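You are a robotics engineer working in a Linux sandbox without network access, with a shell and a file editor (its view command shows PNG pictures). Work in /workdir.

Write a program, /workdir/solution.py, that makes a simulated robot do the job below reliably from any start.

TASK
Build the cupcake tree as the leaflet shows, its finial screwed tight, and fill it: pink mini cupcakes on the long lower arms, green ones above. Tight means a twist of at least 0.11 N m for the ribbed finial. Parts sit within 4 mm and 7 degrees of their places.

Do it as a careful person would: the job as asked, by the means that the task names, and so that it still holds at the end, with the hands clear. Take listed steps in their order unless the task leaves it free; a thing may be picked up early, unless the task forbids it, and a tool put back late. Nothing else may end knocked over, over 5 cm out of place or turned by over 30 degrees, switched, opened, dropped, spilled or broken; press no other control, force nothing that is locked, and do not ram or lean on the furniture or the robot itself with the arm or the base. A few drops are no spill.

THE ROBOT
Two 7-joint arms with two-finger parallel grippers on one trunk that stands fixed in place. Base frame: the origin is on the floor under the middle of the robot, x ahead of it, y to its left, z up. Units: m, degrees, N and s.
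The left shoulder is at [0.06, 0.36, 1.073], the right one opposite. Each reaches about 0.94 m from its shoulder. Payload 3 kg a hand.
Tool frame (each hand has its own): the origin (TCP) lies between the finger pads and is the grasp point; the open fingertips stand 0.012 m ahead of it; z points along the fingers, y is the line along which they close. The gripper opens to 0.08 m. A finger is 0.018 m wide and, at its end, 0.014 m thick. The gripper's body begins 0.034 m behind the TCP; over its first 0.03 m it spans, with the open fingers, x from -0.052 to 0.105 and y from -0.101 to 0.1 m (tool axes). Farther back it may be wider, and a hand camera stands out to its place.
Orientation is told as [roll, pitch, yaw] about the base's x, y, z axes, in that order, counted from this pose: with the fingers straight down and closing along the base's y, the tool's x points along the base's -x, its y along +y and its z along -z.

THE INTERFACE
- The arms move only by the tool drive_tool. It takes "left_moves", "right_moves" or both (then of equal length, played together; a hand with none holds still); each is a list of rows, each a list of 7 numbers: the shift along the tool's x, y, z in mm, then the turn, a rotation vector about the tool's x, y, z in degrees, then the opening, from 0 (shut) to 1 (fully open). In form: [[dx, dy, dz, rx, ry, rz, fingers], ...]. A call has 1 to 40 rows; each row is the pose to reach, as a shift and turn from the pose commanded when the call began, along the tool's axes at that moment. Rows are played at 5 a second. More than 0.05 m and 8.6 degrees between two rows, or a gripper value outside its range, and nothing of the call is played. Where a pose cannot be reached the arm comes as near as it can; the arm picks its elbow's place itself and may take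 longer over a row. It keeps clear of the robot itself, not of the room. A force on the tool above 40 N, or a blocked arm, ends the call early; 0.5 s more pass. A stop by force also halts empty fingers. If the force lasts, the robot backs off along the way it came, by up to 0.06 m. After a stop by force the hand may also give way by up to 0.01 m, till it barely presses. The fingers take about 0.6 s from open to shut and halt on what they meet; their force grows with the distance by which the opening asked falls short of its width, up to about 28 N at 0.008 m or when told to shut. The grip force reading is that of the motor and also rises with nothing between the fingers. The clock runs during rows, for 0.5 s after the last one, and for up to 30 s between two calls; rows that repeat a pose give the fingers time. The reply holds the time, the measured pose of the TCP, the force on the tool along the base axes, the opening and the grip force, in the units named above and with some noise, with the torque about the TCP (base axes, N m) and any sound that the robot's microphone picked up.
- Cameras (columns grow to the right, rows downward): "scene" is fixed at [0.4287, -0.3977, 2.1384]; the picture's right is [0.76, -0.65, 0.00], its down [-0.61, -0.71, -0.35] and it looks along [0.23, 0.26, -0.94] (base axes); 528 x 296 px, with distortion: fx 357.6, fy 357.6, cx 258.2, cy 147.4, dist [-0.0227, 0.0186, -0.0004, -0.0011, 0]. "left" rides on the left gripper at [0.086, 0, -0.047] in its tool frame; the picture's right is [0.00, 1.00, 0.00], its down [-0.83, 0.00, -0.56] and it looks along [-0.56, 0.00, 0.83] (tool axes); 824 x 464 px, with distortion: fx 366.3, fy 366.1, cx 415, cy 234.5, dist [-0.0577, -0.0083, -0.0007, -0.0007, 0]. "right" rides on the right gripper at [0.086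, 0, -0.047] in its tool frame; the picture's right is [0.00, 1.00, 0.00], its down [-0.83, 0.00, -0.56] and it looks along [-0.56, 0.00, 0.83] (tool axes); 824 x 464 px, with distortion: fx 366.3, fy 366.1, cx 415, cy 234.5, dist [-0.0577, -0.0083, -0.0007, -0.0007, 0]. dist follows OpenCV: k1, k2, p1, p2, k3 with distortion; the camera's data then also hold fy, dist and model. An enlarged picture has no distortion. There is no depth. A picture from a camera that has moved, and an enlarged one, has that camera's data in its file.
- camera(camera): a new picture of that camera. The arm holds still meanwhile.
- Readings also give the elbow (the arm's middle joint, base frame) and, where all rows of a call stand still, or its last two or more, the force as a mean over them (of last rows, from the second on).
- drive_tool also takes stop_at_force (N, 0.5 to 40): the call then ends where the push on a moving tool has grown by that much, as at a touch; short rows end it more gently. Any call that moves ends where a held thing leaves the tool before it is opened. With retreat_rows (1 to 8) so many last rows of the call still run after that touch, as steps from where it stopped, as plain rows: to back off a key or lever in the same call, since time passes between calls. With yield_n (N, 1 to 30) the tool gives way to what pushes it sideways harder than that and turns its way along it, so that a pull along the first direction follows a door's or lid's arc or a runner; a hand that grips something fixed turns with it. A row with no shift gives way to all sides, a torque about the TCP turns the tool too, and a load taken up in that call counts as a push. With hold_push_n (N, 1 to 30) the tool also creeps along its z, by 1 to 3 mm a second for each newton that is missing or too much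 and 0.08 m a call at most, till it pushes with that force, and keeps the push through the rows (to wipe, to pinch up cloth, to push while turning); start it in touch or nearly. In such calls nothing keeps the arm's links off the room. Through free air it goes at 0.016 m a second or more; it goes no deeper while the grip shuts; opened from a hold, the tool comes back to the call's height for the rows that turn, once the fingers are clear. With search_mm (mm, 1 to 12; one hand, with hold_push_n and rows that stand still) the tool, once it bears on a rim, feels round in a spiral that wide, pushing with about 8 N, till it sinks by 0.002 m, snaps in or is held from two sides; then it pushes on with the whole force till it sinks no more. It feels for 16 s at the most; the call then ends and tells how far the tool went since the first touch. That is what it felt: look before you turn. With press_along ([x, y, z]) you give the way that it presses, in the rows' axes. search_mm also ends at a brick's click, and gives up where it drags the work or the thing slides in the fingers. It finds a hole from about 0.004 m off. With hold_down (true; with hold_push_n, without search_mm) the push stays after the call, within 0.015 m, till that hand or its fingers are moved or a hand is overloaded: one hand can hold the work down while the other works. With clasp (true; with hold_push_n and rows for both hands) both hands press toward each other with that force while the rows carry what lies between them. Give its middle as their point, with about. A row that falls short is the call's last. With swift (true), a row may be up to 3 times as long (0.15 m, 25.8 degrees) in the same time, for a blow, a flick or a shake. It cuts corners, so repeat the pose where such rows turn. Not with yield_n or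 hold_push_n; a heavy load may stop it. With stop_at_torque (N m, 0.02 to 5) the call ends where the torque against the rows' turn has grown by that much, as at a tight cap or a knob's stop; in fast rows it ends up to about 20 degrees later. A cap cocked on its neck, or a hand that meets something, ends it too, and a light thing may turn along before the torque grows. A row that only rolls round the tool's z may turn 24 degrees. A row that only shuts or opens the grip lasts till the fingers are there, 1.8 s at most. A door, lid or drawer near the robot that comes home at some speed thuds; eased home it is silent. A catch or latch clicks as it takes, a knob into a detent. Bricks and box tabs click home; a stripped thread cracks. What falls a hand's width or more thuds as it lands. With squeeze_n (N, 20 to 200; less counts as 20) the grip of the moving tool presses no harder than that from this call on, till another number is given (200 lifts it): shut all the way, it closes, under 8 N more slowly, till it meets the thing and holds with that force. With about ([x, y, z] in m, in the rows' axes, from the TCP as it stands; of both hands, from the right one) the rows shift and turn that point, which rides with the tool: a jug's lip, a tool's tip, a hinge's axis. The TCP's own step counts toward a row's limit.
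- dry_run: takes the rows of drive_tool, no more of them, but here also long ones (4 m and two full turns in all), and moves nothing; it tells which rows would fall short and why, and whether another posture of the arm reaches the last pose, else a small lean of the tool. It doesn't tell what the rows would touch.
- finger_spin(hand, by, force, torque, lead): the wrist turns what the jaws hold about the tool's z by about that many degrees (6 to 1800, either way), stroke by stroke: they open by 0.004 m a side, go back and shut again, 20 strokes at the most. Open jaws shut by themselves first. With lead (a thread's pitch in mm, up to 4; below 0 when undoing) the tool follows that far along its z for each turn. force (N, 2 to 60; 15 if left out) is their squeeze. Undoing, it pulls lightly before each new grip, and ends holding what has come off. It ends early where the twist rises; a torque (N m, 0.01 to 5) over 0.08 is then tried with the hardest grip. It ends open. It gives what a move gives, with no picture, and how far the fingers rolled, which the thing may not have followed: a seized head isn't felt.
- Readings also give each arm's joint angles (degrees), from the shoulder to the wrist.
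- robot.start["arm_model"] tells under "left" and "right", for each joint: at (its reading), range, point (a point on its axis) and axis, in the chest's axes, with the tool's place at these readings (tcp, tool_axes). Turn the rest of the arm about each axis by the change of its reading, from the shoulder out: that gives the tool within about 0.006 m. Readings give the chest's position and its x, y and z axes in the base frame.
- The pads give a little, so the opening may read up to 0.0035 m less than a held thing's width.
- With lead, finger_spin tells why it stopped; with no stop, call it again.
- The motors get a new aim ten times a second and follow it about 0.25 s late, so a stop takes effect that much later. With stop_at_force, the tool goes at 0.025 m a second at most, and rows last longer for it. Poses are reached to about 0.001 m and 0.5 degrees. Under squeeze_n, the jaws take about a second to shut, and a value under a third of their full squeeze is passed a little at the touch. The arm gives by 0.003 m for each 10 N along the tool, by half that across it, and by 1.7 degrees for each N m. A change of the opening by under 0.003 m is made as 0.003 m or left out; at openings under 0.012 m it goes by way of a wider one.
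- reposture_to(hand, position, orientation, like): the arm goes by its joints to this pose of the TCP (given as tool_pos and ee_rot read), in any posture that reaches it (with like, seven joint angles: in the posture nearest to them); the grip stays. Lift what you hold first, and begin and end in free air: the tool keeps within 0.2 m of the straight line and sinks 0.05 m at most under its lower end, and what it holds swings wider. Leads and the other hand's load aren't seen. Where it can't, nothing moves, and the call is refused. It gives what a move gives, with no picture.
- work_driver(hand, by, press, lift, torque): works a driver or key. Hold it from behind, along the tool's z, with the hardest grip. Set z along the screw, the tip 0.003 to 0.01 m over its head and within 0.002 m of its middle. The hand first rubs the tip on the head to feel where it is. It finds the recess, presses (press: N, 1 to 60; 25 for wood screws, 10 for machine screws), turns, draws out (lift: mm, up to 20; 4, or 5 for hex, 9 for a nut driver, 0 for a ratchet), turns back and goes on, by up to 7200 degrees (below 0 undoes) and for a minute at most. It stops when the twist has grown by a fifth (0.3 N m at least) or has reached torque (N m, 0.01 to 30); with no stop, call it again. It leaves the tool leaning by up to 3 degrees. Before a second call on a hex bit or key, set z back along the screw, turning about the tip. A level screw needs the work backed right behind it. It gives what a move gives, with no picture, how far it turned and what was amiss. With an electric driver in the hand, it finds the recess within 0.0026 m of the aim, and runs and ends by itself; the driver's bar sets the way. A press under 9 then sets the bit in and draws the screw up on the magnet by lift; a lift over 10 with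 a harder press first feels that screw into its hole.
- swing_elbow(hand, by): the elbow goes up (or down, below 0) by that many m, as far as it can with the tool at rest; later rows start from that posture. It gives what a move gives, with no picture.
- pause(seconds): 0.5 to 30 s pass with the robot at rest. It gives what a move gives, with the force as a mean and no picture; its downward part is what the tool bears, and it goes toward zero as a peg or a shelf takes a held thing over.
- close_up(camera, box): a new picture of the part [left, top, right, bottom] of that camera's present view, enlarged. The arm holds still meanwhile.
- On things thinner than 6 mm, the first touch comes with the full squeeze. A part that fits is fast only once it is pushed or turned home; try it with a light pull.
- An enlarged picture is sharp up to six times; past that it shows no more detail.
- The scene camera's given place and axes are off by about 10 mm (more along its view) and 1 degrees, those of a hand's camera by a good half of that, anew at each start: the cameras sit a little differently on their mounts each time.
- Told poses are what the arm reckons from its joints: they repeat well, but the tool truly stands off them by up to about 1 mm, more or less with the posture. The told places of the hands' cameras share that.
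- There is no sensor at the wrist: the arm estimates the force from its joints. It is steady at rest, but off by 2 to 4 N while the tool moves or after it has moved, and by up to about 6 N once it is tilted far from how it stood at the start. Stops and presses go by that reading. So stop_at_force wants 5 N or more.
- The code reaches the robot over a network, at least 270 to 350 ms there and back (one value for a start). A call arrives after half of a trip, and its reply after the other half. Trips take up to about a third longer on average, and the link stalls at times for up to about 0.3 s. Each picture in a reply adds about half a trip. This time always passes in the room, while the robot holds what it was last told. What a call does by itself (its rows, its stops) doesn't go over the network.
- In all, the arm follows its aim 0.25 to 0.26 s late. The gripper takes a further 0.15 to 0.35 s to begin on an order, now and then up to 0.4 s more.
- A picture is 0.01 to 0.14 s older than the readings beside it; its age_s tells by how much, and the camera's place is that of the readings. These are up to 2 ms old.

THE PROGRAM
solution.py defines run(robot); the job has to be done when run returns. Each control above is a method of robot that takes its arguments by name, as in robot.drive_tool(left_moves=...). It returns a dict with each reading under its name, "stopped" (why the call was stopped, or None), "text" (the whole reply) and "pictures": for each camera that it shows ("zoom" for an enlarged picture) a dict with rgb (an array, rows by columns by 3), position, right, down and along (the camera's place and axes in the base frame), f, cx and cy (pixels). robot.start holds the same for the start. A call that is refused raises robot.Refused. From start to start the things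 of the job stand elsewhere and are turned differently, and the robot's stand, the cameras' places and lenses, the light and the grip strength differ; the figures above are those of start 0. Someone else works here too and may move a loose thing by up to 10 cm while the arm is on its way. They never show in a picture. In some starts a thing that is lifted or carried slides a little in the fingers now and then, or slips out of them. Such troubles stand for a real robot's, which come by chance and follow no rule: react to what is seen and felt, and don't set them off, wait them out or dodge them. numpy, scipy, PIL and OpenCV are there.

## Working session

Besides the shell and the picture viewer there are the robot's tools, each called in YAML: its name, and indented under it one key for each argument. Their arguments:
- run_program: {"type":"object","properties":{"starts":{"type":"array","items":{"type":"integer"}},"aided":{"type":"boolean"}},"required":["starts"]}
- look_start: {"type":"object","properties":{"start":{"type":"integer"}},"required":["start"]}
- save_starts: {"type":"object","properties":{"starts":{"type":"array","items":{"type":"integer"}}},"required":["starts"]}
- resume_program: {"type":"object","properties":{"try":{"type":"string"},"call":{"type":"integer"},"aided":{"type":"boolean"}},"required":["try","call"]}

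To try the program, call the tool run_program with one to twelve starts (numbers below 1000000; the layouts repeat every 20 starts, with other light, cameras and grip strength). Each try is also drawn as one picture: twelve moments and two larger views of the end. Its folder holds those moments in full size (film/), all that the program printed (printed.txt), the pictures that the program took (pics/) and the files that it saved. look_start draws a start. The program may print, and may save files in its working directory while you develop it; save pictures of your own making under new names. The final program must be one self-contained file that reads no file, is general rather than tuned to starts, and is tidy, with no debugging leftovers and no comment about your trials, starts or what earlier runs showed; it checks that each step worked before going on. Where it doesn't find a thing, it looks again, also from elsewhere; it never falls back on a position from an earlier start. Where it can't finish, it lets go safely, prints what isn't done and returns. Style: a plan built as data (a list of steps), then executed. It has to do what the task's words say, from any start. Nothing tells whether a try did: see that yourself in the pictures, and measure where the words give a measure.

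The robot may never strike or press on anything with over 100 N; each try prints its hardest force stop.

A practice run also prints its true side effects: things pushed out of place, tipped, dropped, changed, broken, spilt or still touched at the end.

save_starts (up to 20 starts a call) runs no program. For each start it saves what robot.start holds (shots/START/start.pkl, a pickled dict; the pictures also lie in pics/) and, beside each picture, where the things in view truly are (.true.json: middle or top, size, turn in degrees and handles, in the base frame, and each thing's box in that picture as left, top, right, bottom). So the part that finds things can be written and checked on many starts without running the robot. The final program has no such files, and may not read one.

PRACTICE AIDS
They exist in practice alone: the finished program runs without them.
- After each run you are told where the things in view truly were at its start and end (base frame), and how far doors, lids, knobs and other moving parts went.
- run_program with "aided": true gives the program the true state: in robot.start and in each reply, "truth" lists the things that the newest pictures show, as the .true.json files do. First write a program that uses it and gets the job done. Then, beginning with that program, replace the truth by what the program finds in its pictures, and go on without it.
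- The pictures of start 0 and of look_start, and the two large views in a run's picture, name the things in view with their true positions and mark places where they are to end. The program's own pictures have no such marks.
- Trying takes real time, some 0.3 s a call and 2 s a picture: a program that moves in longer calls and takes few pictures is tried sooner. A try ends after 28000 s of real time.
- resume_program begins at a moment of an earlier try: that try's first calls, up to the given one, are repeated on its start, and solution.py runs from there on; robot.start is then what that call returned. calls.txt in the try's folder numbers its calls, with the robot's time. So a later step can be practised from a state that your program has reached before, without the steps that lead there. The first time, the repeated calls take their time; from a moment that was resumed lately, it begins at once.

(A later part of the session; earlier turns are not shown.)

```bash
cd /workdir; cut -c1-230 runs/013_start2/printed.txt | head -190
```

```text
  survey floor 0.7457 17 [('hub', 656, -195, 745, 31), ('hub', 744, -194, 745, 151), ('sho', 650, 267, 779, 0), ('sho', 649, 158, 782, 1), ('pin', 660, -281, 732, -28), ('lon', 651, 212, 776, 0), ('foo', 795, -53, 742, -56), ('lon
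  #7 long arm e0.88 c1.00 moved [ 0.7  0.8  4.2  0.1  0.3 -0.2] err [-3.72 -1.07  0.58] yaw -0.2 (true tilt 0) 
     misfit 0.01 [-0.06 -0.26  0.24 -0.07 -0.03 -0.02]
  #9 long arm e1.00 c1.00 moved [ 0.3  0.1  1.9 -0.1  0.2 -0. ] err [-3.21 -1.15  2.25] yaw -0.3 (true tilt 0) 
     misfit 0.02 [ 0.    2.26  2.82 -0.26  0.05 -0.03]
  #11 long arm e0.90 c1.00 moved [0.6 0.8 0.3 0.  0.2 0.5] err [ 1.14 -0.36  0.64] yaw 0.3 (true tilt 0) 
     misfit 0.06 [ 1.01  1.59  2.61 -0.32  0.05 -0.08]
  #13 long arm e0.91 c1.00 moved [ 0.8 -0.3 -0.2  0.   0.2 -0.7] err [0.84 0.18 0.17] yaw -0.7 (true tilt 0) 
     misfit 0.09 [ 0.71  1.41  1.78 -0.55  0.06 -0.15]
  #15 long arm e0.93 c1.00 moved [ 0.2  0.5 -0.3 -0.3  0.1 -0.3] err [0.47 0.33 1.07] yaw -0.4 (true tilt 0) 
     misfit 0.11 [ 0.4   1.84  2.46 -0.47  0.16 -0.14]
  #17 long arm e0.94 c1.00 moved [-0.1 -0.5 -0.2 -0.3 -0.1 -0.1] err [ 0.45 -0.61  1.02] yaw -0.2 (true tilt 0) 
     misfit 0.12 [ 0.26  1.74  2.56 -0.44  0.17 -0.16]
  #19 long arm e0.98 c1.00 moved [-0.2  0.3 -0.3 -0.4  0.1  0.3] err [ 0.28 -0.26  0.78] yaw 0.2 (true tilt 0) 
     misfit 0.12 [ 0.27  1.64  2.61 -0.45  0.18 -0.07]
  fix left [ 0.27  1.64  2.61 -0.45  0.18 -0.07] target [745.39 213.7  801.05] floor 0.7507
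  #23 hub e0.99 c1.00 moved [ 2.4 -0.1  1.4 -0.1  0.6 -0.1] err [ 3.04 -4.28 -3.93] yaw 0.6 (true tilt 0) 
     misfit 0.02 [-0.16 -0.29 -0.01 -0.22  0.17  0.12]
  #25 hub e0.97 c1.00 moved [-1.2  0.5 -0.6  0.2  0.1  0. ] err [ 2.39 -3.61 -4.22] yaw 0.6 (true tilt 0) 
     misfit 0.03 [-0.04 -0.09 -4.43 -0.17  0.08  0.15]
  #27 hub e0.99 c1.00 moved [-3.   2.5 -0.1  0.2  0.2 -0.1] err [-2.81 -3.09 -0.05] yaw 0.5 (true tilt 0) 
     misfit 0.03 [ 4.06 -1.61 -4.89 -0.22  0.08  0.32]
  #29 hub e0.99 c1.00 moved [ 0.5  0.3  0.4 -0.2  0.  -0.1] err [0.13 0.78 0.25] yaw 0.2 (true tilt 0) 
     misfit 0.06 [ 3.64 -1.88 -5.47 -0.27  0.05  0.89]
  #31 hub e0.99 c1.00 moved [-0.1  0.3  0.8 -0.1 -0.   0. ] err [-0.52  0.26  0.75] yaw -0.1 (true tilt 0) 
     misfit 0.10 [ 3.44 -2.26 -5.56 -0.37  0.17  0.75]
  #33 hub e0.99 c1.00 moved [-0.2  0.3  0.5 -0.1 -0.  -0. ] err [-0.69  0.51  0.77] yaw -0.0 (true tilt 0) 
     misfit 0.11 [ 3.69 -2.61 -4.97 -0.34  0.09  0.86]
  #35 hub e0.99 c1.00 moved [ 0.  -0.2  0.2 -0.1 -0.2  0. ] err [-0.35  0.26  0.03] yaw -0.1 (true tilt 0) 
     misfit 0.11 [ 3.61 -2.67 -4.94 -0.37  0.11  0.82]
  fix right [ 3.61 -2.67 -4.94 -0.37  0.11  0.82] target [ 654.46 -189.66  829.84] floor 0.7498
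  survey floor 0.7503 17 [('hub', 654, -190, 751, -90), ('hub', 741, -191, 750, -90), ('sho', 655, 268, 779, -1), ('sho', 654, 158, 780, 2), ('lon', 653, 213, 781, 0), ('sho', 654, 52, 781, 0), ('foo', 794, -51, 750, -144), ('pin'
== foot call 39 t 77
  #43 foot e0.66 c1.00 moved [-1.4 -0.2 -0.3 -0.1 -0.  23.3] err [-0.18  0.4  -0.26] yaw -0.2 (true tilt 0) 
  pick right foot [794.83 -49.57 749.74] yaw 20 lean -8
  #45 foot e0.74 c1.00 moved [-0.  -0.1  0.3 -0.6  0.2  0.1] err [-0.52  0.33  0.  ] yaw -0.1 (true tilt 0) 
  #47 feel 8 N False off [-0.25  0.15 -0.  ] F [-0.4 -1.8  0.9] J7 10 model 3
  holds w 0.0373 f 41.8 J [ 14.  66.  16.  60. -18.  50.  10.]
  #54 foot e0.76 c1.00 moved [-0.3 -0.6  0.4 -0.6  0.2  0.1] err [-1.01  0.09  0.13] yaw -0.1 (true tilt 0) 
== post call 53 t 112
  #56 foot e0.76 c1.00 moved [ 0.2 -0.1  0.1 -0.2 -0.1  0. ] err [-0.97 -0.2   0.25] yaw -0.0 (true tilt 0) 
  pick right post [ 852.26 -210.59  755.2 ] yaw 61 lean -8
  #58 post e0.82 c0.76 moved [ 2.1  1.3 -0.4  0.2  0.  -1.4] err [-0.41 -0.69  0.78] yaw -0.4 (true tilt 0) 
  #61 feel 8 N False off [ 0.18 -0.19 -0.09] F [-1.5 -0.9  1.4] J7 -45 model -49
  holds w 0.0157 f 41.8 J [ -1.  59.  23.  43. -14.  76. -46.]
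  #65 post held e0.75 c0.76 moved [ 0.  -0.2 -0.3  0.2  0.1  0. ] err [-1.03 -0.51  0.67] yaw 0.1 (true tilt 1) 
  #67 drive_tool F [-1.2, -1.5, 1.1] w 0.0157 stopped in row 2 (right hand): the force on the tool changed by as much as was asked; the commanded pose now l
  #67 feel 6 N True off [ 0.4  -0.01  4.32] F [-1.2 -1.5  1.1] J7 -14 model -21
  #70 post e0.75 c0.76 moved [ 0.2 -0.1 -0.1  0.5 -0.2 -1.1] err [-0.49 -0.07  0.13] yaw -1.2 (true tilt 0) 
== lower hub call 69 t 137
  #72 post e0.78 c0.76 moved [ 0.4  0.2  0.1  0.1 -0.   0.1] err [-0.2  -0.29  0.25] yaw -1.1 (true tilt 0) 
  pick right hub [ 653.62 -190.43  750.77] yaw 25 lean 0
  #74 hub e0.99 c1.00 moved [-0.7  1.2 -0.9 -0.1  0.  -0.2] err [-0.22  0.25 -0.16] yaw -0.1 (true tilt 0) 
  #76 feel 8 N False off [-0.02 -0.36 -1.05] F [-1.8 -1.1  1.4] J7 1 model -9
  holds w 0.0570 f 41.6 J [ -2.  27.  19. 112. -13.  43.  -1.]
  #80 hub held e0.89 c1.00 moved [-0.  -0.1 -0.   0.2 -0.1  0. ] err [-0.52  0.42  0.13] yaw -0.2 (true tilt 1) 
  #82 feel 6 N False off [ 0.07  0.46 -0.24] F [-0.9  0.6  1.1] J7 -36 model -46
  #85 hub e0.67 c1.00 moved [-0.2  0.  -0.3  0.1  0.1  2. ] err [-0.35 -0.11 -0.08] yaw -0.1 (true tilt 0) 
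== long arms call 84 t 166
  #87 hub e0.81 c1.00 moved [-0.1  0.   0.1  0.1  0.1  0. ] err [-0.39  0.03 -0.01] yaw -0.0 (true tilt 0) 
  pick right long arm [653.93 105.54 780.12] yaw 180 lean 0
  #89 long arm e0.96 c1.00 moved [0.7 0.7 0.3 0.1 0.1 0.3] err [-0.4  -0.06  0.88] yaw 0.1 (true tilt 0) 
  #91 feel 8 N False off [-0.36 -0.42 -0.19] F [-1.6 -1.4 -0.3] J7 -134 model -144
  holds w 0.0070 f 41.7 J [  20.   70.   36.   47.  -35.   71. -134.]
  #95 long arm held e0.75 c1.00 moved [ 0.6  0.2 -0.  -0.1 -0.1 -0.2] err [ 0.17 -0.05  0.05] yaw -0.3 (true tilt 0) 
  #97 drive_tool F [-2.8, -0.3, 0.4] w 0.007 stopped in row 2 (right hand): the force on the tool changed by as much as was asked; the commanded pose now l
  #97 feel 6 N True off [ 0.39 -0.09  3.93] F [-2.8 -0.3  0.4] J7 -107 model -118
  #100 long arm e0.87 c1.00 moved [ 3.3  0.1 -3.5 -0.1  1.8 -0.3] err [ 0.32  0.45 -0.34] yaw -0.3 (true tilt 3) 
== long arms call 99 t 196
  #103 hub e0.78 c0.96 moved [ 3.5 -0.1  0.2  0.2  1.7  0. ] err [ 0.41 -0.55  0.15] yaw -0.0 (true tilt 2) 
  pick left long arm [653.26 213.15 780.68] yaw -180 lean -5
  #106 long arm e0.90 c1.00 moved [ 2.4  0.9 -0.1 -0.1 -0.   0. ] err [0.67 0.08 0.9 ] yaw 0.2 (true tilt 0) 
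  #108 feel 8 N False off [ 0.26 -0.43 -0.23] F [0.7 0.6 0.3] J7 -136 model -167
  holds w 0.0070 f 41.7 J [ -38.   65.   66.   93.  -60.   70. -136.]
  #114 long arm held e0.74 c1.00 moved [ 0.1 -0.3 -0.1  0.  -0.   0.1] err [-0.23 -0.42  0.12] yaw 0.3 (true tilt 2) 
  #117 drive_tool F [0.8, 0.5, 0.0] w 0.007 stopped in row 2 (left hand): the force on the tool changed by as much as was asked; the commanded pose now li
  #117 feel 6 N True off [-0.62 -0.66  3.12] F [0.8 0.5 0. ] J7 70 model 52
  #120 long arm e0.95 c1.00 moved [ 2.1 -1.3 -2.7  1.   1.3 -0. ] err [-0.37 -1.31  0.51] yaw -0.0 (true tilt 1) 
== long arms call 119 t 240
  #123 hub e0.67 c0.92 moved [-2.2 -0.4 -0.3  0.  -1.6  0.3] err [ 0.34 -0.04 -0.12] yaw 0.3 (true tilt 0) 
  pick left long arm [654.54 321.63 780.36] yaw 180 lean -5
  #125 long arm e0.95 c1.00 moved [ 1.   0.8  0.2 -0.3  0.   0.3] err [ 0.49 -0.05  0.89] yaw 0.0 (true tilt 0) 
  #129 feel 8 N False off [0.43 0.27 0.37] F [ 1.2  0.4 -0.4] J7 -144 model -176
  holds w 0.0070 f 41.4 J [ -48.   62.   64.   97.  -58.   68. -145.]
  #133 long arm held e0.72 c1.00 moved [-0.2 -0.9  0.   0.   0.   0.3] err [-0.21 -0.23  0.97] yaw -0.4 (true tilt 1) 
  #137 drive_tool F [-0.2, 1.6, 0.3] w 0.007 stopped in row 2 (left hand): the force on the tool changed by as much as was asked; the commanded pose now li
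  #137 feel 6 N True off [-0.28  0.25  3.77] F [-0.2  1.6  0.3] J7 -62 model -76
  #140 long arm e0.97 c1.00 moved [ 1.1 -1.8 -1.5 -0.3  1.1 -0.8] err [0.5  0.2  0.79] yaw 0.5 (true tilt 1) 
== upper hub call 139 t 273
  #143 hub e0.51 c0.92 moved [-1.1  0.5 -0.2 -0.1 -0.  -0.9] err [-0.15  0.96 -0.28] yaw -0.6 (true tilt 0) 
  pick right hub [ 741.48 -190.55  750.23] yaw 80 lean 0
  #145 hub e0.94 c1.00 moved [ 1.5  0.4 -0.3  0.  -0.  -0.1] err [-0.39  0.54 -0.03] yaw -0.0 (true tilt 0) 
  #147 feel 8 N False off [0.78 0.36 0.02] F [-2.6 -0.4  0.8] J7 -48 model -66
  holds w 0.0566 f 41.7 J [-14.  46.  36.  88. -30.  56. -50.]
  #151 hub held e0.90 c1.00 moved [ 0.1 -0.6  0.2  0.4 -0.1  0. ] err [-0.45  0.25  0.  ] yaw -0.5 (true tilt 1) 
  #153 drive_tool F [-2.7, -0.6, 1.8] w 0.0566 stopped in row 6 (right hand): the force on the tool changed by as much as was asked; the commanded pose now l
  #153 feel 6 N True off [ 0.55 -0.2   3.19] F [-2.7 -0.6  1.8] J7 -30 model -42
  #156 hub e0.98 c1.00 moved [-0.   0.5  0.1 -0.1  0.   0.2] err [-0.19  0.04 -0.15] yaw -0.3 (true tilt 0) 
== short arms call 155 t 307
  #158 hub e0.97 c1.00 moved [-0.  -0.2 -0.  -0.1  0.  -0.1] err [-0.12 -0.22 -0.19] yaw -0.4 (true tilt 0) 
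  pick right short arm [653.87  52.41 780.74] yaw -0 lean -10
  #160 short arm e0.88 c1.00 moved [ 1.3  0.4 -0.6  0.1  0.   0.6] err [0.16 0.35 0.47] yaw 0.1 (true tilt 0) 
  #164 feel 8 N False off [ 0.38  0.31 -0.48] F [-1.7 -2.1  0.7] J7 55 model 34
  holds w 0.0070 f 41.9 J [ 17.  45.  23.  87. -30.  46.  52.]
  #168 short arm held e0.55 c0.68 moved [-1.2  0.2  1.2 -0.  -0.1 -0.4] err [-0.6  -0.1   0.34] yaw -0.8 (true tilt 0) 
  #170 drive_tool F [-1.1, -1.9, 1.8] w 0.007 stopped in row 2 (right hand): the force on the tool changed by as much as was asked; the commanded pose now l
  #170 feel 6 N True off [ 0.01 -0.19  3.93] F [-1.1 -1.9  1.8] J7 17 model 7
  #173 short arm e0.88 c1.00 moved [ 1.4 -0.3 -0.6 -0.   1.1 -0.1] err [ 0.64  0.73 -0.26] yaw 0.5 (true tilt 1) 
== short arms call 172 t 337
  #175 hub e0.89 c0.96 moved [ 0.1  0.2  0.   0.1  0.1 -0.3] err [-0.14  0.03 -0.15] yaw 0.3 (true tilt 0) 
  pick right short arm [654.44 158.07 779.81] yaw -178 lean 10
  #177 short arm e0.92 c1.00 moved [ 0.1  0.6  0.7  0.1  0.2 -2.2] err [-0.55  0.24  0.87] yaw -0.7 (true tilt 0) 
  #180 feel 8 N False off [-0.64 -0.4  -0.91] F [-2.9 -2.1  1. ] J7 -118 model -139
  holds w 0.0070 f 41.7 J [  19.   65.   42.   59.  -50.   64. -119.]
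  #185 short arm held e0.73 c1.00 moved [ 0.3  0.2  0.2 -0.1  0.  -0.3] err [0.02 0.04 0.71] yaw -0.8 (true tilt 0) 
  #187 drive_tool F [-1.4, 0.5, 0.3] w 0.007 stopped in row 2 (right hand): the force on the tool changed by as much as was asked; the commanded pose now l
  #187 feel 6 N True off [ 0.28 -0.21  4.18] F [-1.4  0.5  0.3] J7 -40 model -55
  #190 short arm e0.89 c1.00 moved [ 0.6  0.7 -0.2  0.2  0.7  1.3] err [-0.9   0.13  0.02] yaw 0.6 (true tilt 1) 
== short arms call 189 t 370
  #193 hub e0.83 c0.92 moved [ 0.4 -1.1 -0.4  0.  -0.1  0.6] err [ 0.6  -0.92 -0.57] yaw -0.1 (true tilt 0) 
  pick left short arm [654.84 268.09 779.44] yaw 179 lean 0
  #195 short arm e0.94 c1.00 moved [ 0.8  0.4  0.8 -0.2  0.2  0.8] err [ 0.58 -0.19  0.65] yaw 0.1 (true tilt 0) 
  #199 feel 8 N False off [ 0.52  0.37 -0.22] F [-0.8 -1.  -0.1] J7 -195 model -171
  holds w 0.0067 f 41.9 J [-133.  -34.  139.  112.   31.   46. -191.]
  #204 short arm held e0.63 c1.00 moved [ 0.  -0.6  0.   0.1  0.   0.2] err [ 0.1  -0.23 -0.26] yaw -0.3 (true tilt 0) 
  #208 drive_tool F [0.7, 0.3, 1.5] w 0.0067 stopped in row 2 (left hand): the force on the tool changed by as much as was asked; the commanded pose now li
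  #208 feel 6 N True off [ 0.51 -0.28  4.4 ] F [0.7 0.3 1.5] J7 -30 model -13
  #211 short arm e0.90 c1.00 moved [ 1.  -0.4 -0.4 -0.1  1.  -0.5] err [-0.44 -0.14 -0.16] yaw -0.7 (true tilt 1) 
== finial call 210 t 411
  #214 hub e0.66 c0.84 moved [-0.6  1.1  0.3  0.1  0.1  0.4] err [-0.42 -0.02 -0.24] yaw 1.3 (true tilt 0) 
  pick right finial [ 798.47 -310.58  749.3 ] yaw 30 lean 0
  #216 finial e0.60 c1.00 moved [ 1.5  1.9 -0.5 -0.3  0.3 -0. ]  
  #220 feel 8 N False off [-0.21 -0.29 -0.59] F [-1.8  1.5  0.2] J7 -14 model -26
  holds w 0.0290 f 41.6 J [-13.  55.  24.  74. -24.  56. -15.]
  #224 finial held e0.67 c1.00 moved [0.5 0.2 0.4 0.  1.3 0. ]  
  #228 feel 6 N False off [ 0.06 -0.18  0.  ] F [-2.  -2.7 -0.4] J7 -28 model -38
  #229 finger_spin F [-1.6, -0.9, -1.2] w 0.0454 fingers rolled: 1040.0 | strokes: 7
time_s: 512.5
left_tool_pos: [0.4193, 0.4494, 1.0745]
left_ee_rot: [0.1, 0.2, 0.1]
left_force: [-0.1, -0.2, 0.2]
left_mean force: [0.03, -0.18, 0.21]
left_moment: [0.09, -0.03, 0.04]
left_gripper_width: 0.0178
left_gripper_force: 0.1
left_joint angles: [-65.2, -45.6, 44.9, 147.2, 31.8, 71.8, -41.3]
left_elbow: [0.035, 0.1679, 1.3361]
right_tool_pos: [0.7497, -0.051, 0.9893]
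right_ee_rot: [1.7, 0.9, -78.5]
right_force: [-1.6, -0.9, -1.2]
right_mean force: [-1.58, -0.87, -1.28]
right_moment: [-0.03, -0.4, 0.19]
right_gripper_width: 0.0454
right_gripper_force: 0.2
right_joint angles: [28.1, 42.2, -6.1, 68.7, 5.0, 67.5, 100.2]
right_elbow: [0.3049, -0.2391, 1.252]
chest position: [0.0002, -0.0001, 1.0731]
chest axes: [[1.0, 0.0, 0.0], [0.0, 1.0, 0.0], [0.0, 0.0, 1.0]]
fingers rolled: 1040.0
strokes: 7
  #230 finger_spin F [-2.7, -0.2, -0.7] w 0.0452 fingers rolled: 900.0 | strokes: 6
time_s: 579.1
left_tool_pos: [0.4193, 0.4493, 1.0745]
left_ee_rot: [0.1, 0.2, 0.1]
left_force: [0.4, 1.0, 0.9]
left_mean force: [0.53, 1.11, 0.88]
left_moment: [0.0, 0.12, 0.08]
left_gripper_width: 0.0178
left_gripper_force: 0.0
left_joint angles: [-64.9, -45.4, 44.7, 147.2, 31.7, 71.7, -41.1]
left_elbow: [0.0349, 0.1689, 1.337]
right_tool_pos: [0.7481, -0.0515, 0.9879]
right_ee_rot: [1.2, 0.5, -79.2]
right_force: [-2.7, -0.2, -0.7]
right_mean force: [-2.81, -0.09, -0.74]
right_moment: [-0.09, -0.45, 0.3]
right_gripper_width: 0.0452
right_gripper_force: 0.1
right_joint angles: [30.0, 42.4, -9.0, 68.7, 6.8, 68.1, 100.1]
right_elbow: [0.303, -0.2341, 1.2511]
chest position: [0.0002, -0.0001, 1.0731]
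chest axes: [[1.0, 0.0, 0.0], [0.0, 1.0, 0.0], [0.0, 0.0, 1.0]]
fingers rolled: 900.0
strokes: 6
  #231 finger_spin F [-1.8, 0.3, 0.1] w 0.0454 fingers rolled: 550.0 | strokes: 6 | stopped: the twist at the wrist rose to the torque asked for
time_s: 639.9
left_tool_pos: [0.4193, 0.4493, 1.0745]
left_ee_rot: [0.1, 0.2, 0.1]
left_force: [-0.2, 1.0, 0.2]
left_mean force: [-0.25, 0.86, 0.26]
```

View /workdir/runs/013_start2/film.png

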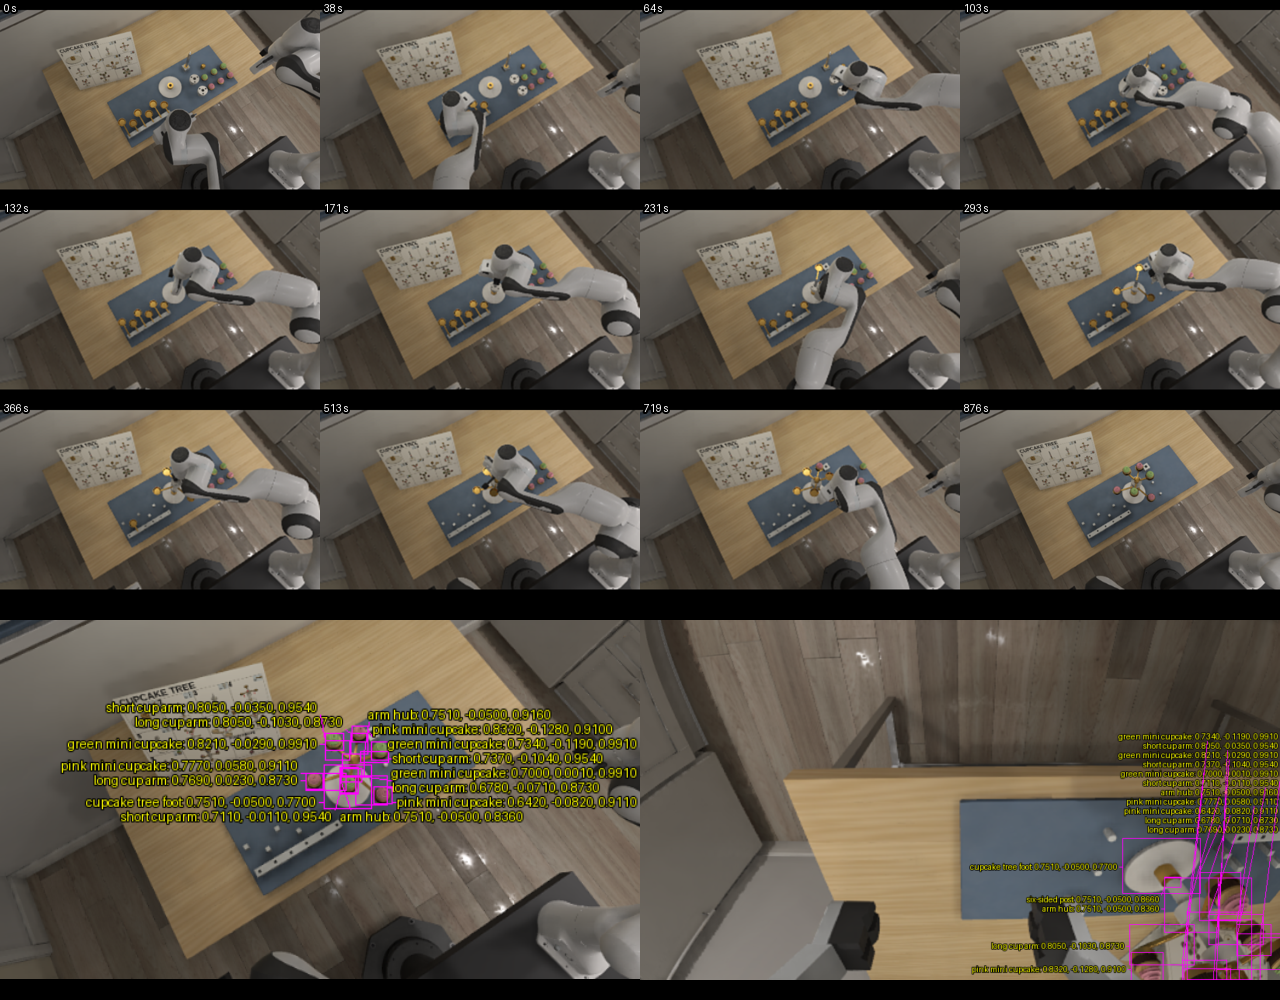

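```bash
cd /workdir; wc -l src/*.py dev/*.py; cat src/a_shapes.py
```

```text
  289 src/a_shapes.py
  249 src/b_vision.py
  130 src/c_hand.py
  195 src/d_room.py
  231 src/e_job.py
   53 dev/base.py
   64 dev/bot.py
    6 dev/build.py
   24 dev/c1.py
   32 dev/c2.py
   34 dev/c3.py
   13 dev/c4.py
   19 dev/col.py
   24 dev/e1.py
   98 dev/geo.py
    8 dev/grid.py
   90 dev/harness.py
   24 dev/lib.py
   14 dev/mont.py
   12 dev/t1.py
   15 dev/t2.py
   18 dev/t3.py
   24 dev/t4.py
   88 dev/vis.py
 1754 total
"""Builds the cupcake tree, screws its finial tight and fills it with cupcakes.

Parts are found by fitting their edges and colours to the pictures of the hand cameras, which are
calibrated first. Hands, grips and routes are chosen for reach and clearance. PLAN lists the steps.

Poses are 4x4 matrices in the base frame. A hand's frame has its origin at the TCP, z from the
fingers up to the wrist, y along the jaws' travel and the camera on the side of -x.
"""
from dataclasses import dataclass
from itertools import permutations, product
from typing import NamedTuple

import cv2
import numpy as np
from numpy.linalg import inv, norm
from scipy.optimize import least_squares
from scipy.spatial import ConvexHull, cKDTree
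from scipy.spatial.transform import Rotation

MM, DEGREE = 0.001, np.pi / 180
UP = np.array([0.0, 0.0, 1.0])


class Trouble(Exception):
    """Something did not turn out as planned."""


class Missing(Trouble):
    def __init__(self, part):
        super().__init__(f"a {part.kind.name} is not where it should be")
        self.part = part


# ---------------------------------------------------------------- poses

def frame(x=0.0, y=0.0, z=0.0, yaw=0.0, pitch=0.0):
    c, s, cp, sp = (f(a * DEGREE) for a in (yaw, pitch) for f in (np.cos, np.sin))
    return np.array([[c * cp, -s, c * sp, x], [s * cp, c, s * sp, y], [-sp, 0, cp, z], [0, 0, 0, 1]])


def motion(steps):
    """The poses for rows of a shift and a rotation vector."""
    steps = np.asarray(steps, float)
    poses = np.zeros(steps.shape[:-1] + (4, 4))
    poses[..., :3, :3] = Rotation.from_rotvec(steps[..., 3:]).as_matrix()
    poses[..., :3, 3], poses[..., 3, 3] = steps[..., :3], 1
    return poses


def step_of(pose):
    return np.r_[pose[:3, 3], Rotation.from_matrix(pose[:3, :3]).as_rotvec()]


def spread(x, y, z, roll, pitch, yaw):
    """How far a pose may be off, from mm and degrees."""
    return np.array([x * MM, y * MM, z * MM, roll * DEGREE, pitch * DEGREE, yaw * DEGREE])


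def turned(pose, vectors):
    return vectors @ np.swapaxes(pose[..., :3, :3], -1, -2)


def carried(pose, points):
    return turned(pose, points) + pose[..., None, :3, 3] if np.ndim(points) > 1 else (pose @ [*points, 1])[..., :3]


def raised(poses, heights):
    lift = np.zeros_like(poses)
    lift[..., 2, 3] = 1
    return poses + np.multiply.outer(heights, lift)


def heading(poses):
    return np.arctan2(-poses[..., 0, 1], poses[..., 1, 1]) / DEGREE


def gap(pose, other):
    """How far two poses are apart; a degree counts as a millimetre."""
    return norm(step_of(inv(pose) @ other) / spread(1, 1, 1, 1, 1, 1)) * MM


def upright(pose, point=(0, 0, 0)):
    """The pose stood up straight about a point of it."""
    return frame(*carried(pose, point), yaw=heading(pose)) @ frame(*-np.array(point))


def wrapped(angle, period=360):
    return (angle + period / 2) % period - period / 2


def unit(vectors):
    return vectors / (norm(vectors, axis=-1, keepdims=True) + 1e-12)


# ---------------------------------------------------------------- the kit (shapes are given in mm)

# An edge point is a row: place, tangent, the normals of its two faces, and when it shows.
NEVER, OUTLINE, VALLEY, RIDGE = range(4)


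def ring(radius, z, count=12, x=0, phase=0):
    angles = phase * DEGREE + np.linspace(0, 2 * np.pi, count, endpoint=False)
    return np.c_[x + radius * np.cos(angles), radius * np.sin(angles), np.full(count, z)]


def hexagon(width, z):
    return ring(width / np.sqrt(3), z, 6, phase=30)


def edge_rows(places, tangents, normal, other_normal, shows):
    columns = np.broadcast_arrays(places * MM, unit(tangents), unit(normal), unit(other_normal))
    return np.c_[np.hstack(columns), np.full(len(places), shows)]


def lathe(*profile, x=0):
    """The rings of a round body from its profile of (radius, height, shows), from the top down."""
    rows = []
    for (r0, z0, _), (r, z, shows), (r1, z1, _) in zip(profile, profile[1:], profile[2:]):
        out = ring(1, 0, int(np.clip(3 * r, 16, 72)))
        rows.append(edge_rows(r * out + (x, 0, z), np.cross(UP, out), (z0 - z) * out + (r - r0) * UP,
                              (z - z1) * out + (r1 - r) * UP, shows))
    return np.vstack(rows)


def line(start, end, normal, other_normal, shows, spacing):
    shares = np.linspace(0.15, 0.85, max(3, int(norm(end - start) / spacing)))[:, None]
    return edge_rows(start + shares * (end - start), end - start, normal, other_normal, shows)


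def solid(corners, shows, spacing):
    """The edges of the convex body with these corners."""
    hull = ConvexHull(corners)
    normals = hull.equations[:, :3]
    return np.vstack([line(*hull.points[np.delete(hull.simplices[i], k)], normals[i], normals[j], shows, spacing)
                      for i, neighbours in enumerate(hull.neighbors) for k, j in enumerate(neighbours)
                      if i < j and normals[i] @ normals[j] < 0.999])


def block(xs, ys, zs):
    return np.array([(x, y, z) for x in xs for y in ys for z in zs], float)


def hole(corners):
    return np.vstack([line(a, b, UP, UP, RIDGE, 1.6) for a, b in zip(corners, np.roll(corners, 1, axis=0))])


def grips(point, yaws, pitches):
    return np.array([frame(*np.array(point) * MM, yaw, pitch) for pitch in pitches for yaw in yaws])


@dataclass(eq=False)
class Kind:
    name: str
    edges: np.ndarray
    colours: list       # (colour, whether it is there, points); the first is the one to look for
    mark: tuple         # the point that cameras aim at
    size: float         # the radius of a close-up
    symmetry: float     # the turn after which it fits its seat again
    grips: np.ndarray   # the hand's poses in the part's frame
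    opening: float      # the jaws' width before gripping
    width: float        # and while they hold it
    rest: float = 0.0   # the origin's height over the mat, in the kit
    sunk: float = 0.0   # its lowest point that shows when it stands
    hover: float = 0.055  # the lift that frees it, and from where the hand sees it
    soft: bool = False

    def __post_init__(self):
        self.mark = np.array(self.mark) * MM
        self.colours = [(colour, there, np.vstack(points) * MM) for colour, there, *points in self.colours]
        _, chosen = np.unique(np.round(self.edges[:, :3] / 0.007), axis=0, return_index=True)
        self.hull = self.edges[chosen, :3]


AXIS = (0, 0, NEVER)
POCKET_RADIUS, HUB_HEIGHT, CUP_FLOOR = 21, 80, 11.2

FOOT = Kind(
    "foot",
    np.vstack([lathe((0, 40, NEVER), (19, 40, RIDGE), (19, 10, VALLEY), (75, 9, OUTLINE), (75, 0, OUTLINE), AXIS),
               hole(hexagon(16.6, 40))]),
    [("brass", True, ring(14, 40)), ("pale", True, ring(48, 10, 24), ring(68, 10, 24)),
     ("pale", False, ring(86, 5, 24))],
    mark=(0, 0, 40), size=0.03, symmetry=60, grips=grips((0, 0, 30), range(0, 360, 10), (0, -8, -14)),
    opening=0.06, width=0.037)

POST = Kind(
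    "post",
    np.vstack([solid(np.vstack([hexagon(16, 34), hexagon(16, 185), hexagon(10, 192)]), RIDGE, 5),
               solid(np.vstack([hexagon(16, 0), hexagon(16, 20)]), OUTLINE, 2),
               lathe((0, 34, NEVER), (14, 34, RIDGE), (14, 28, OUTLINE), (0, 28, NEVER)),
               lathe((0, 208, NEVER), (3, 208, OUTLINE), (4, 206.5, OUTLINE), (4, 192, NEVER))]),
    [("brass", True, ring(12, 33)), ("brass", False, ring(22, 30)), ("pale", True, ring(18, 25)),
     ("brass", False, block([0], [0], range(50, 150, 10)))],
    mark=(0, 0, 30), size=0.2, symmetry=60, grips=grips((0, 0, 182), range(30, 390, 60), (0, -8, -15)),
    opening=0.036, width=0.016, rest=0.004, sunk=0.028)

POCKETS = [frame(yaw=yaw) @ frame(x=POCKET_RADIUS) for yaw in (0, 120, 240)]
HUB = Kind(
    "hub",
    np.vstack([lathe((0, 80, NEVER), (29, 80, RIDGE), (29, 54, NEVER), (13, 40, NEVER), (13, 0, NEVER), AXIS),
               hole(hexagon(16.6, 80))]
              + [hole(carried(pocket, ring(8.4 / np.sqrt(2), 80, 4, phase=45))) for pocket in POCKETS]),
    [("pale", True, ring(14, 80), ring(27, 80)), ("pale", False, ring(38, 80, 24))],
    mark=(0, 0, 80), size=0.036, symmetry=120, grips=grips((0, 0, 79), range(0, 360, 5), (0,)),
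    opening=0.074, width=0.0565)


def arm_kind(name, length, hold, leans, hover):
    """An arm: its origin is where the peg meets the bar, and the cup lies along x."""
    edges = np.vstack([
        lathe((0, CUP_FLOOR, NEVER), (17.5, CUP_FLOOR, VALLEY), (21.5, 20.3, RIDGE), (23.6, 20.3, RIDGE),
              (19.5, 8, NEVER), (0, 8, NEVER), x=length),
        solid(block((-3.8, length - 22), (-3.8, 3.8), (0, 7.8)), OUTLINE, 2),
        solid(block((-3.8, 3.8), (-3.8, 3.8), (-23.8, 0)), OUTLINE, 2)])
    along = range(2, length - 26, 3)
    colours = [("brass", True, ring(8, 15, x=length), ring(19, 19, x=length)),
               ("brass", False, ring(31, 20, x=length, phase=15)), ("brass", False, block((-15, -19, -23), [0], [6])),
               ("brass", True, block(along, [0], [6])), ("brass", True, block(along[:4], [0], [6])),
               ("brass", False, block(along[:5], (-11, 11), [6]))]
    ways = np.r_[grips(hold, [0], leans), grips(hold, [180], -np.array(leans))]
    return Kind(name, edges, colours, mark=(length, 0, 20.3), size=0.035, symmetry=360, grips=ways,
                opening=0.018, width=0.0072, rest=0.03, hover=hover)


LONG_ARM = arm_kind("long arm", 90, (48, 0, 12.5), (0, 5), hover=0.055)
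SHORT_ARM = arm_kind("short arm", 50, (13.5, 0, 14.5), (0, -10), hover=0.08)

FINIAL = Kind(
    "finial",
    lathe((0, 36.5, NEVER), (10, 36.5, RIDGE), (14.6, 30.5, RIDGE), (14.6, 16, OUTLINE), (9, 12, NEVER),
          (9, 8, NEVER), (13, 4.3, OUTLINE), (13, 0, OUTLINE), AXIS),
    [("brass", True, ring(5, 36), ring(11, 30), ring(9, 16)), ("brass", False, ring(24, 24))],
    mark=(0, 0, 22), size=0.026, symmetry=15, grips=grips((0, 0, 27), range(0, 360, 15), (0,)),
    opening=0.046, width=0.028)


def cupcake_kind(colour):
    edges = lathe((0, 49, NEVER), (4, 49, NEVER), (14, 39, NEVER), (18, 23.5, NEVER), (21, 23.5, RIDGE),
                  (22.2, 22.3, OUTLINE), (16, 0, OUTLINE), AXIS)
    colours = [(colour, True, ring(5, 42), ring(13, 31)), (colour, False, ring(26, 30))]
    return Kind(colour + " cupcake", edges, colours, mark=(0, 0, 24), size=0.032, symmetry=5,
                grips=grips((0, 0, 24.5), range(0, 360, 5), (0, 8, -8, 15)), opening=0.056, width=0.041, soft=True)


PINK, GREEN = cupcake_kind("pink"), cupcake_kind("green")


class Step(NamedTuple):
    """Parts of one kind go onto the parts that an earlier step has placed."""
    name: str
    kind: Kind
    base: str           # the earlier step
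    seats: list         # the parts' poses in the frame of each base
    depth: float        # the way down from the first touch to the seat
    slide: float = 0.0  # the last of that way, which the part slides down by itself
    screw: bool = False

    @property
    def approach(self):
        return self.depth + 0.012


POCKET_SEATS = [frame(yaw=yaw) @ frame(POCKET_RADIUS * MM, 0, HUB_HEIGHT * MM) for yaw in (0, 120, 240)]
PLAN = [
    Step("foot", FOOT, None, [frame()], depth=0.002),
    Step("post", POST, "foot", [frame(z=0.012)], depth=0.028),
    Step("lower hub", HUB, "post", [frame(z=0.034)], depth=0.174, slide=0.068),
    Step("long arms", LONG_ARM, "lower hub", POCKET_SEATS, depth=0.024),
    Step("upper hub", HUB, "lower hub", [frame(z=HUB_HEIGHT * MM, yaw=60)], depth=0.094),
    Step("short arms", SHORT_ARM, "upper hub", POCKET_SEATS, depth=0.024),
    Step("finial", FINIAL, "upper hub", [frame(z=HUB_HEIGHT * MM)], depth=0.014, screw=True),
    Step("pink cupcakes", PINK, "long arms", [frame(0.09, 0, CUP_FLOOR * MM)], depth=0.01),
    Step("green cupcakes", GREEN, "short arms", [frame(0.05, 0, CUP_FLOOR * MM)], depth=0.01),
]
KIT = {FOOT: 1, HUB: 2, PINK: 3, GREEN: 3, LONG_ARM: 3, SHORT_ARM: 3, POST: 1, FINIAL: 1}
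THREAD_PITCH_MM, FINIAL_TORQUE = 1.25, 0.18


@dataclass(eq=False)
class Part:
    kind: Kind
    pose: np.ndarray
    seat: tuple = None   # (the step's name, the seat's number) once it is on the tree

    @property
    def mark(self):
        return carried(self.pose, self.kind.mark)
```

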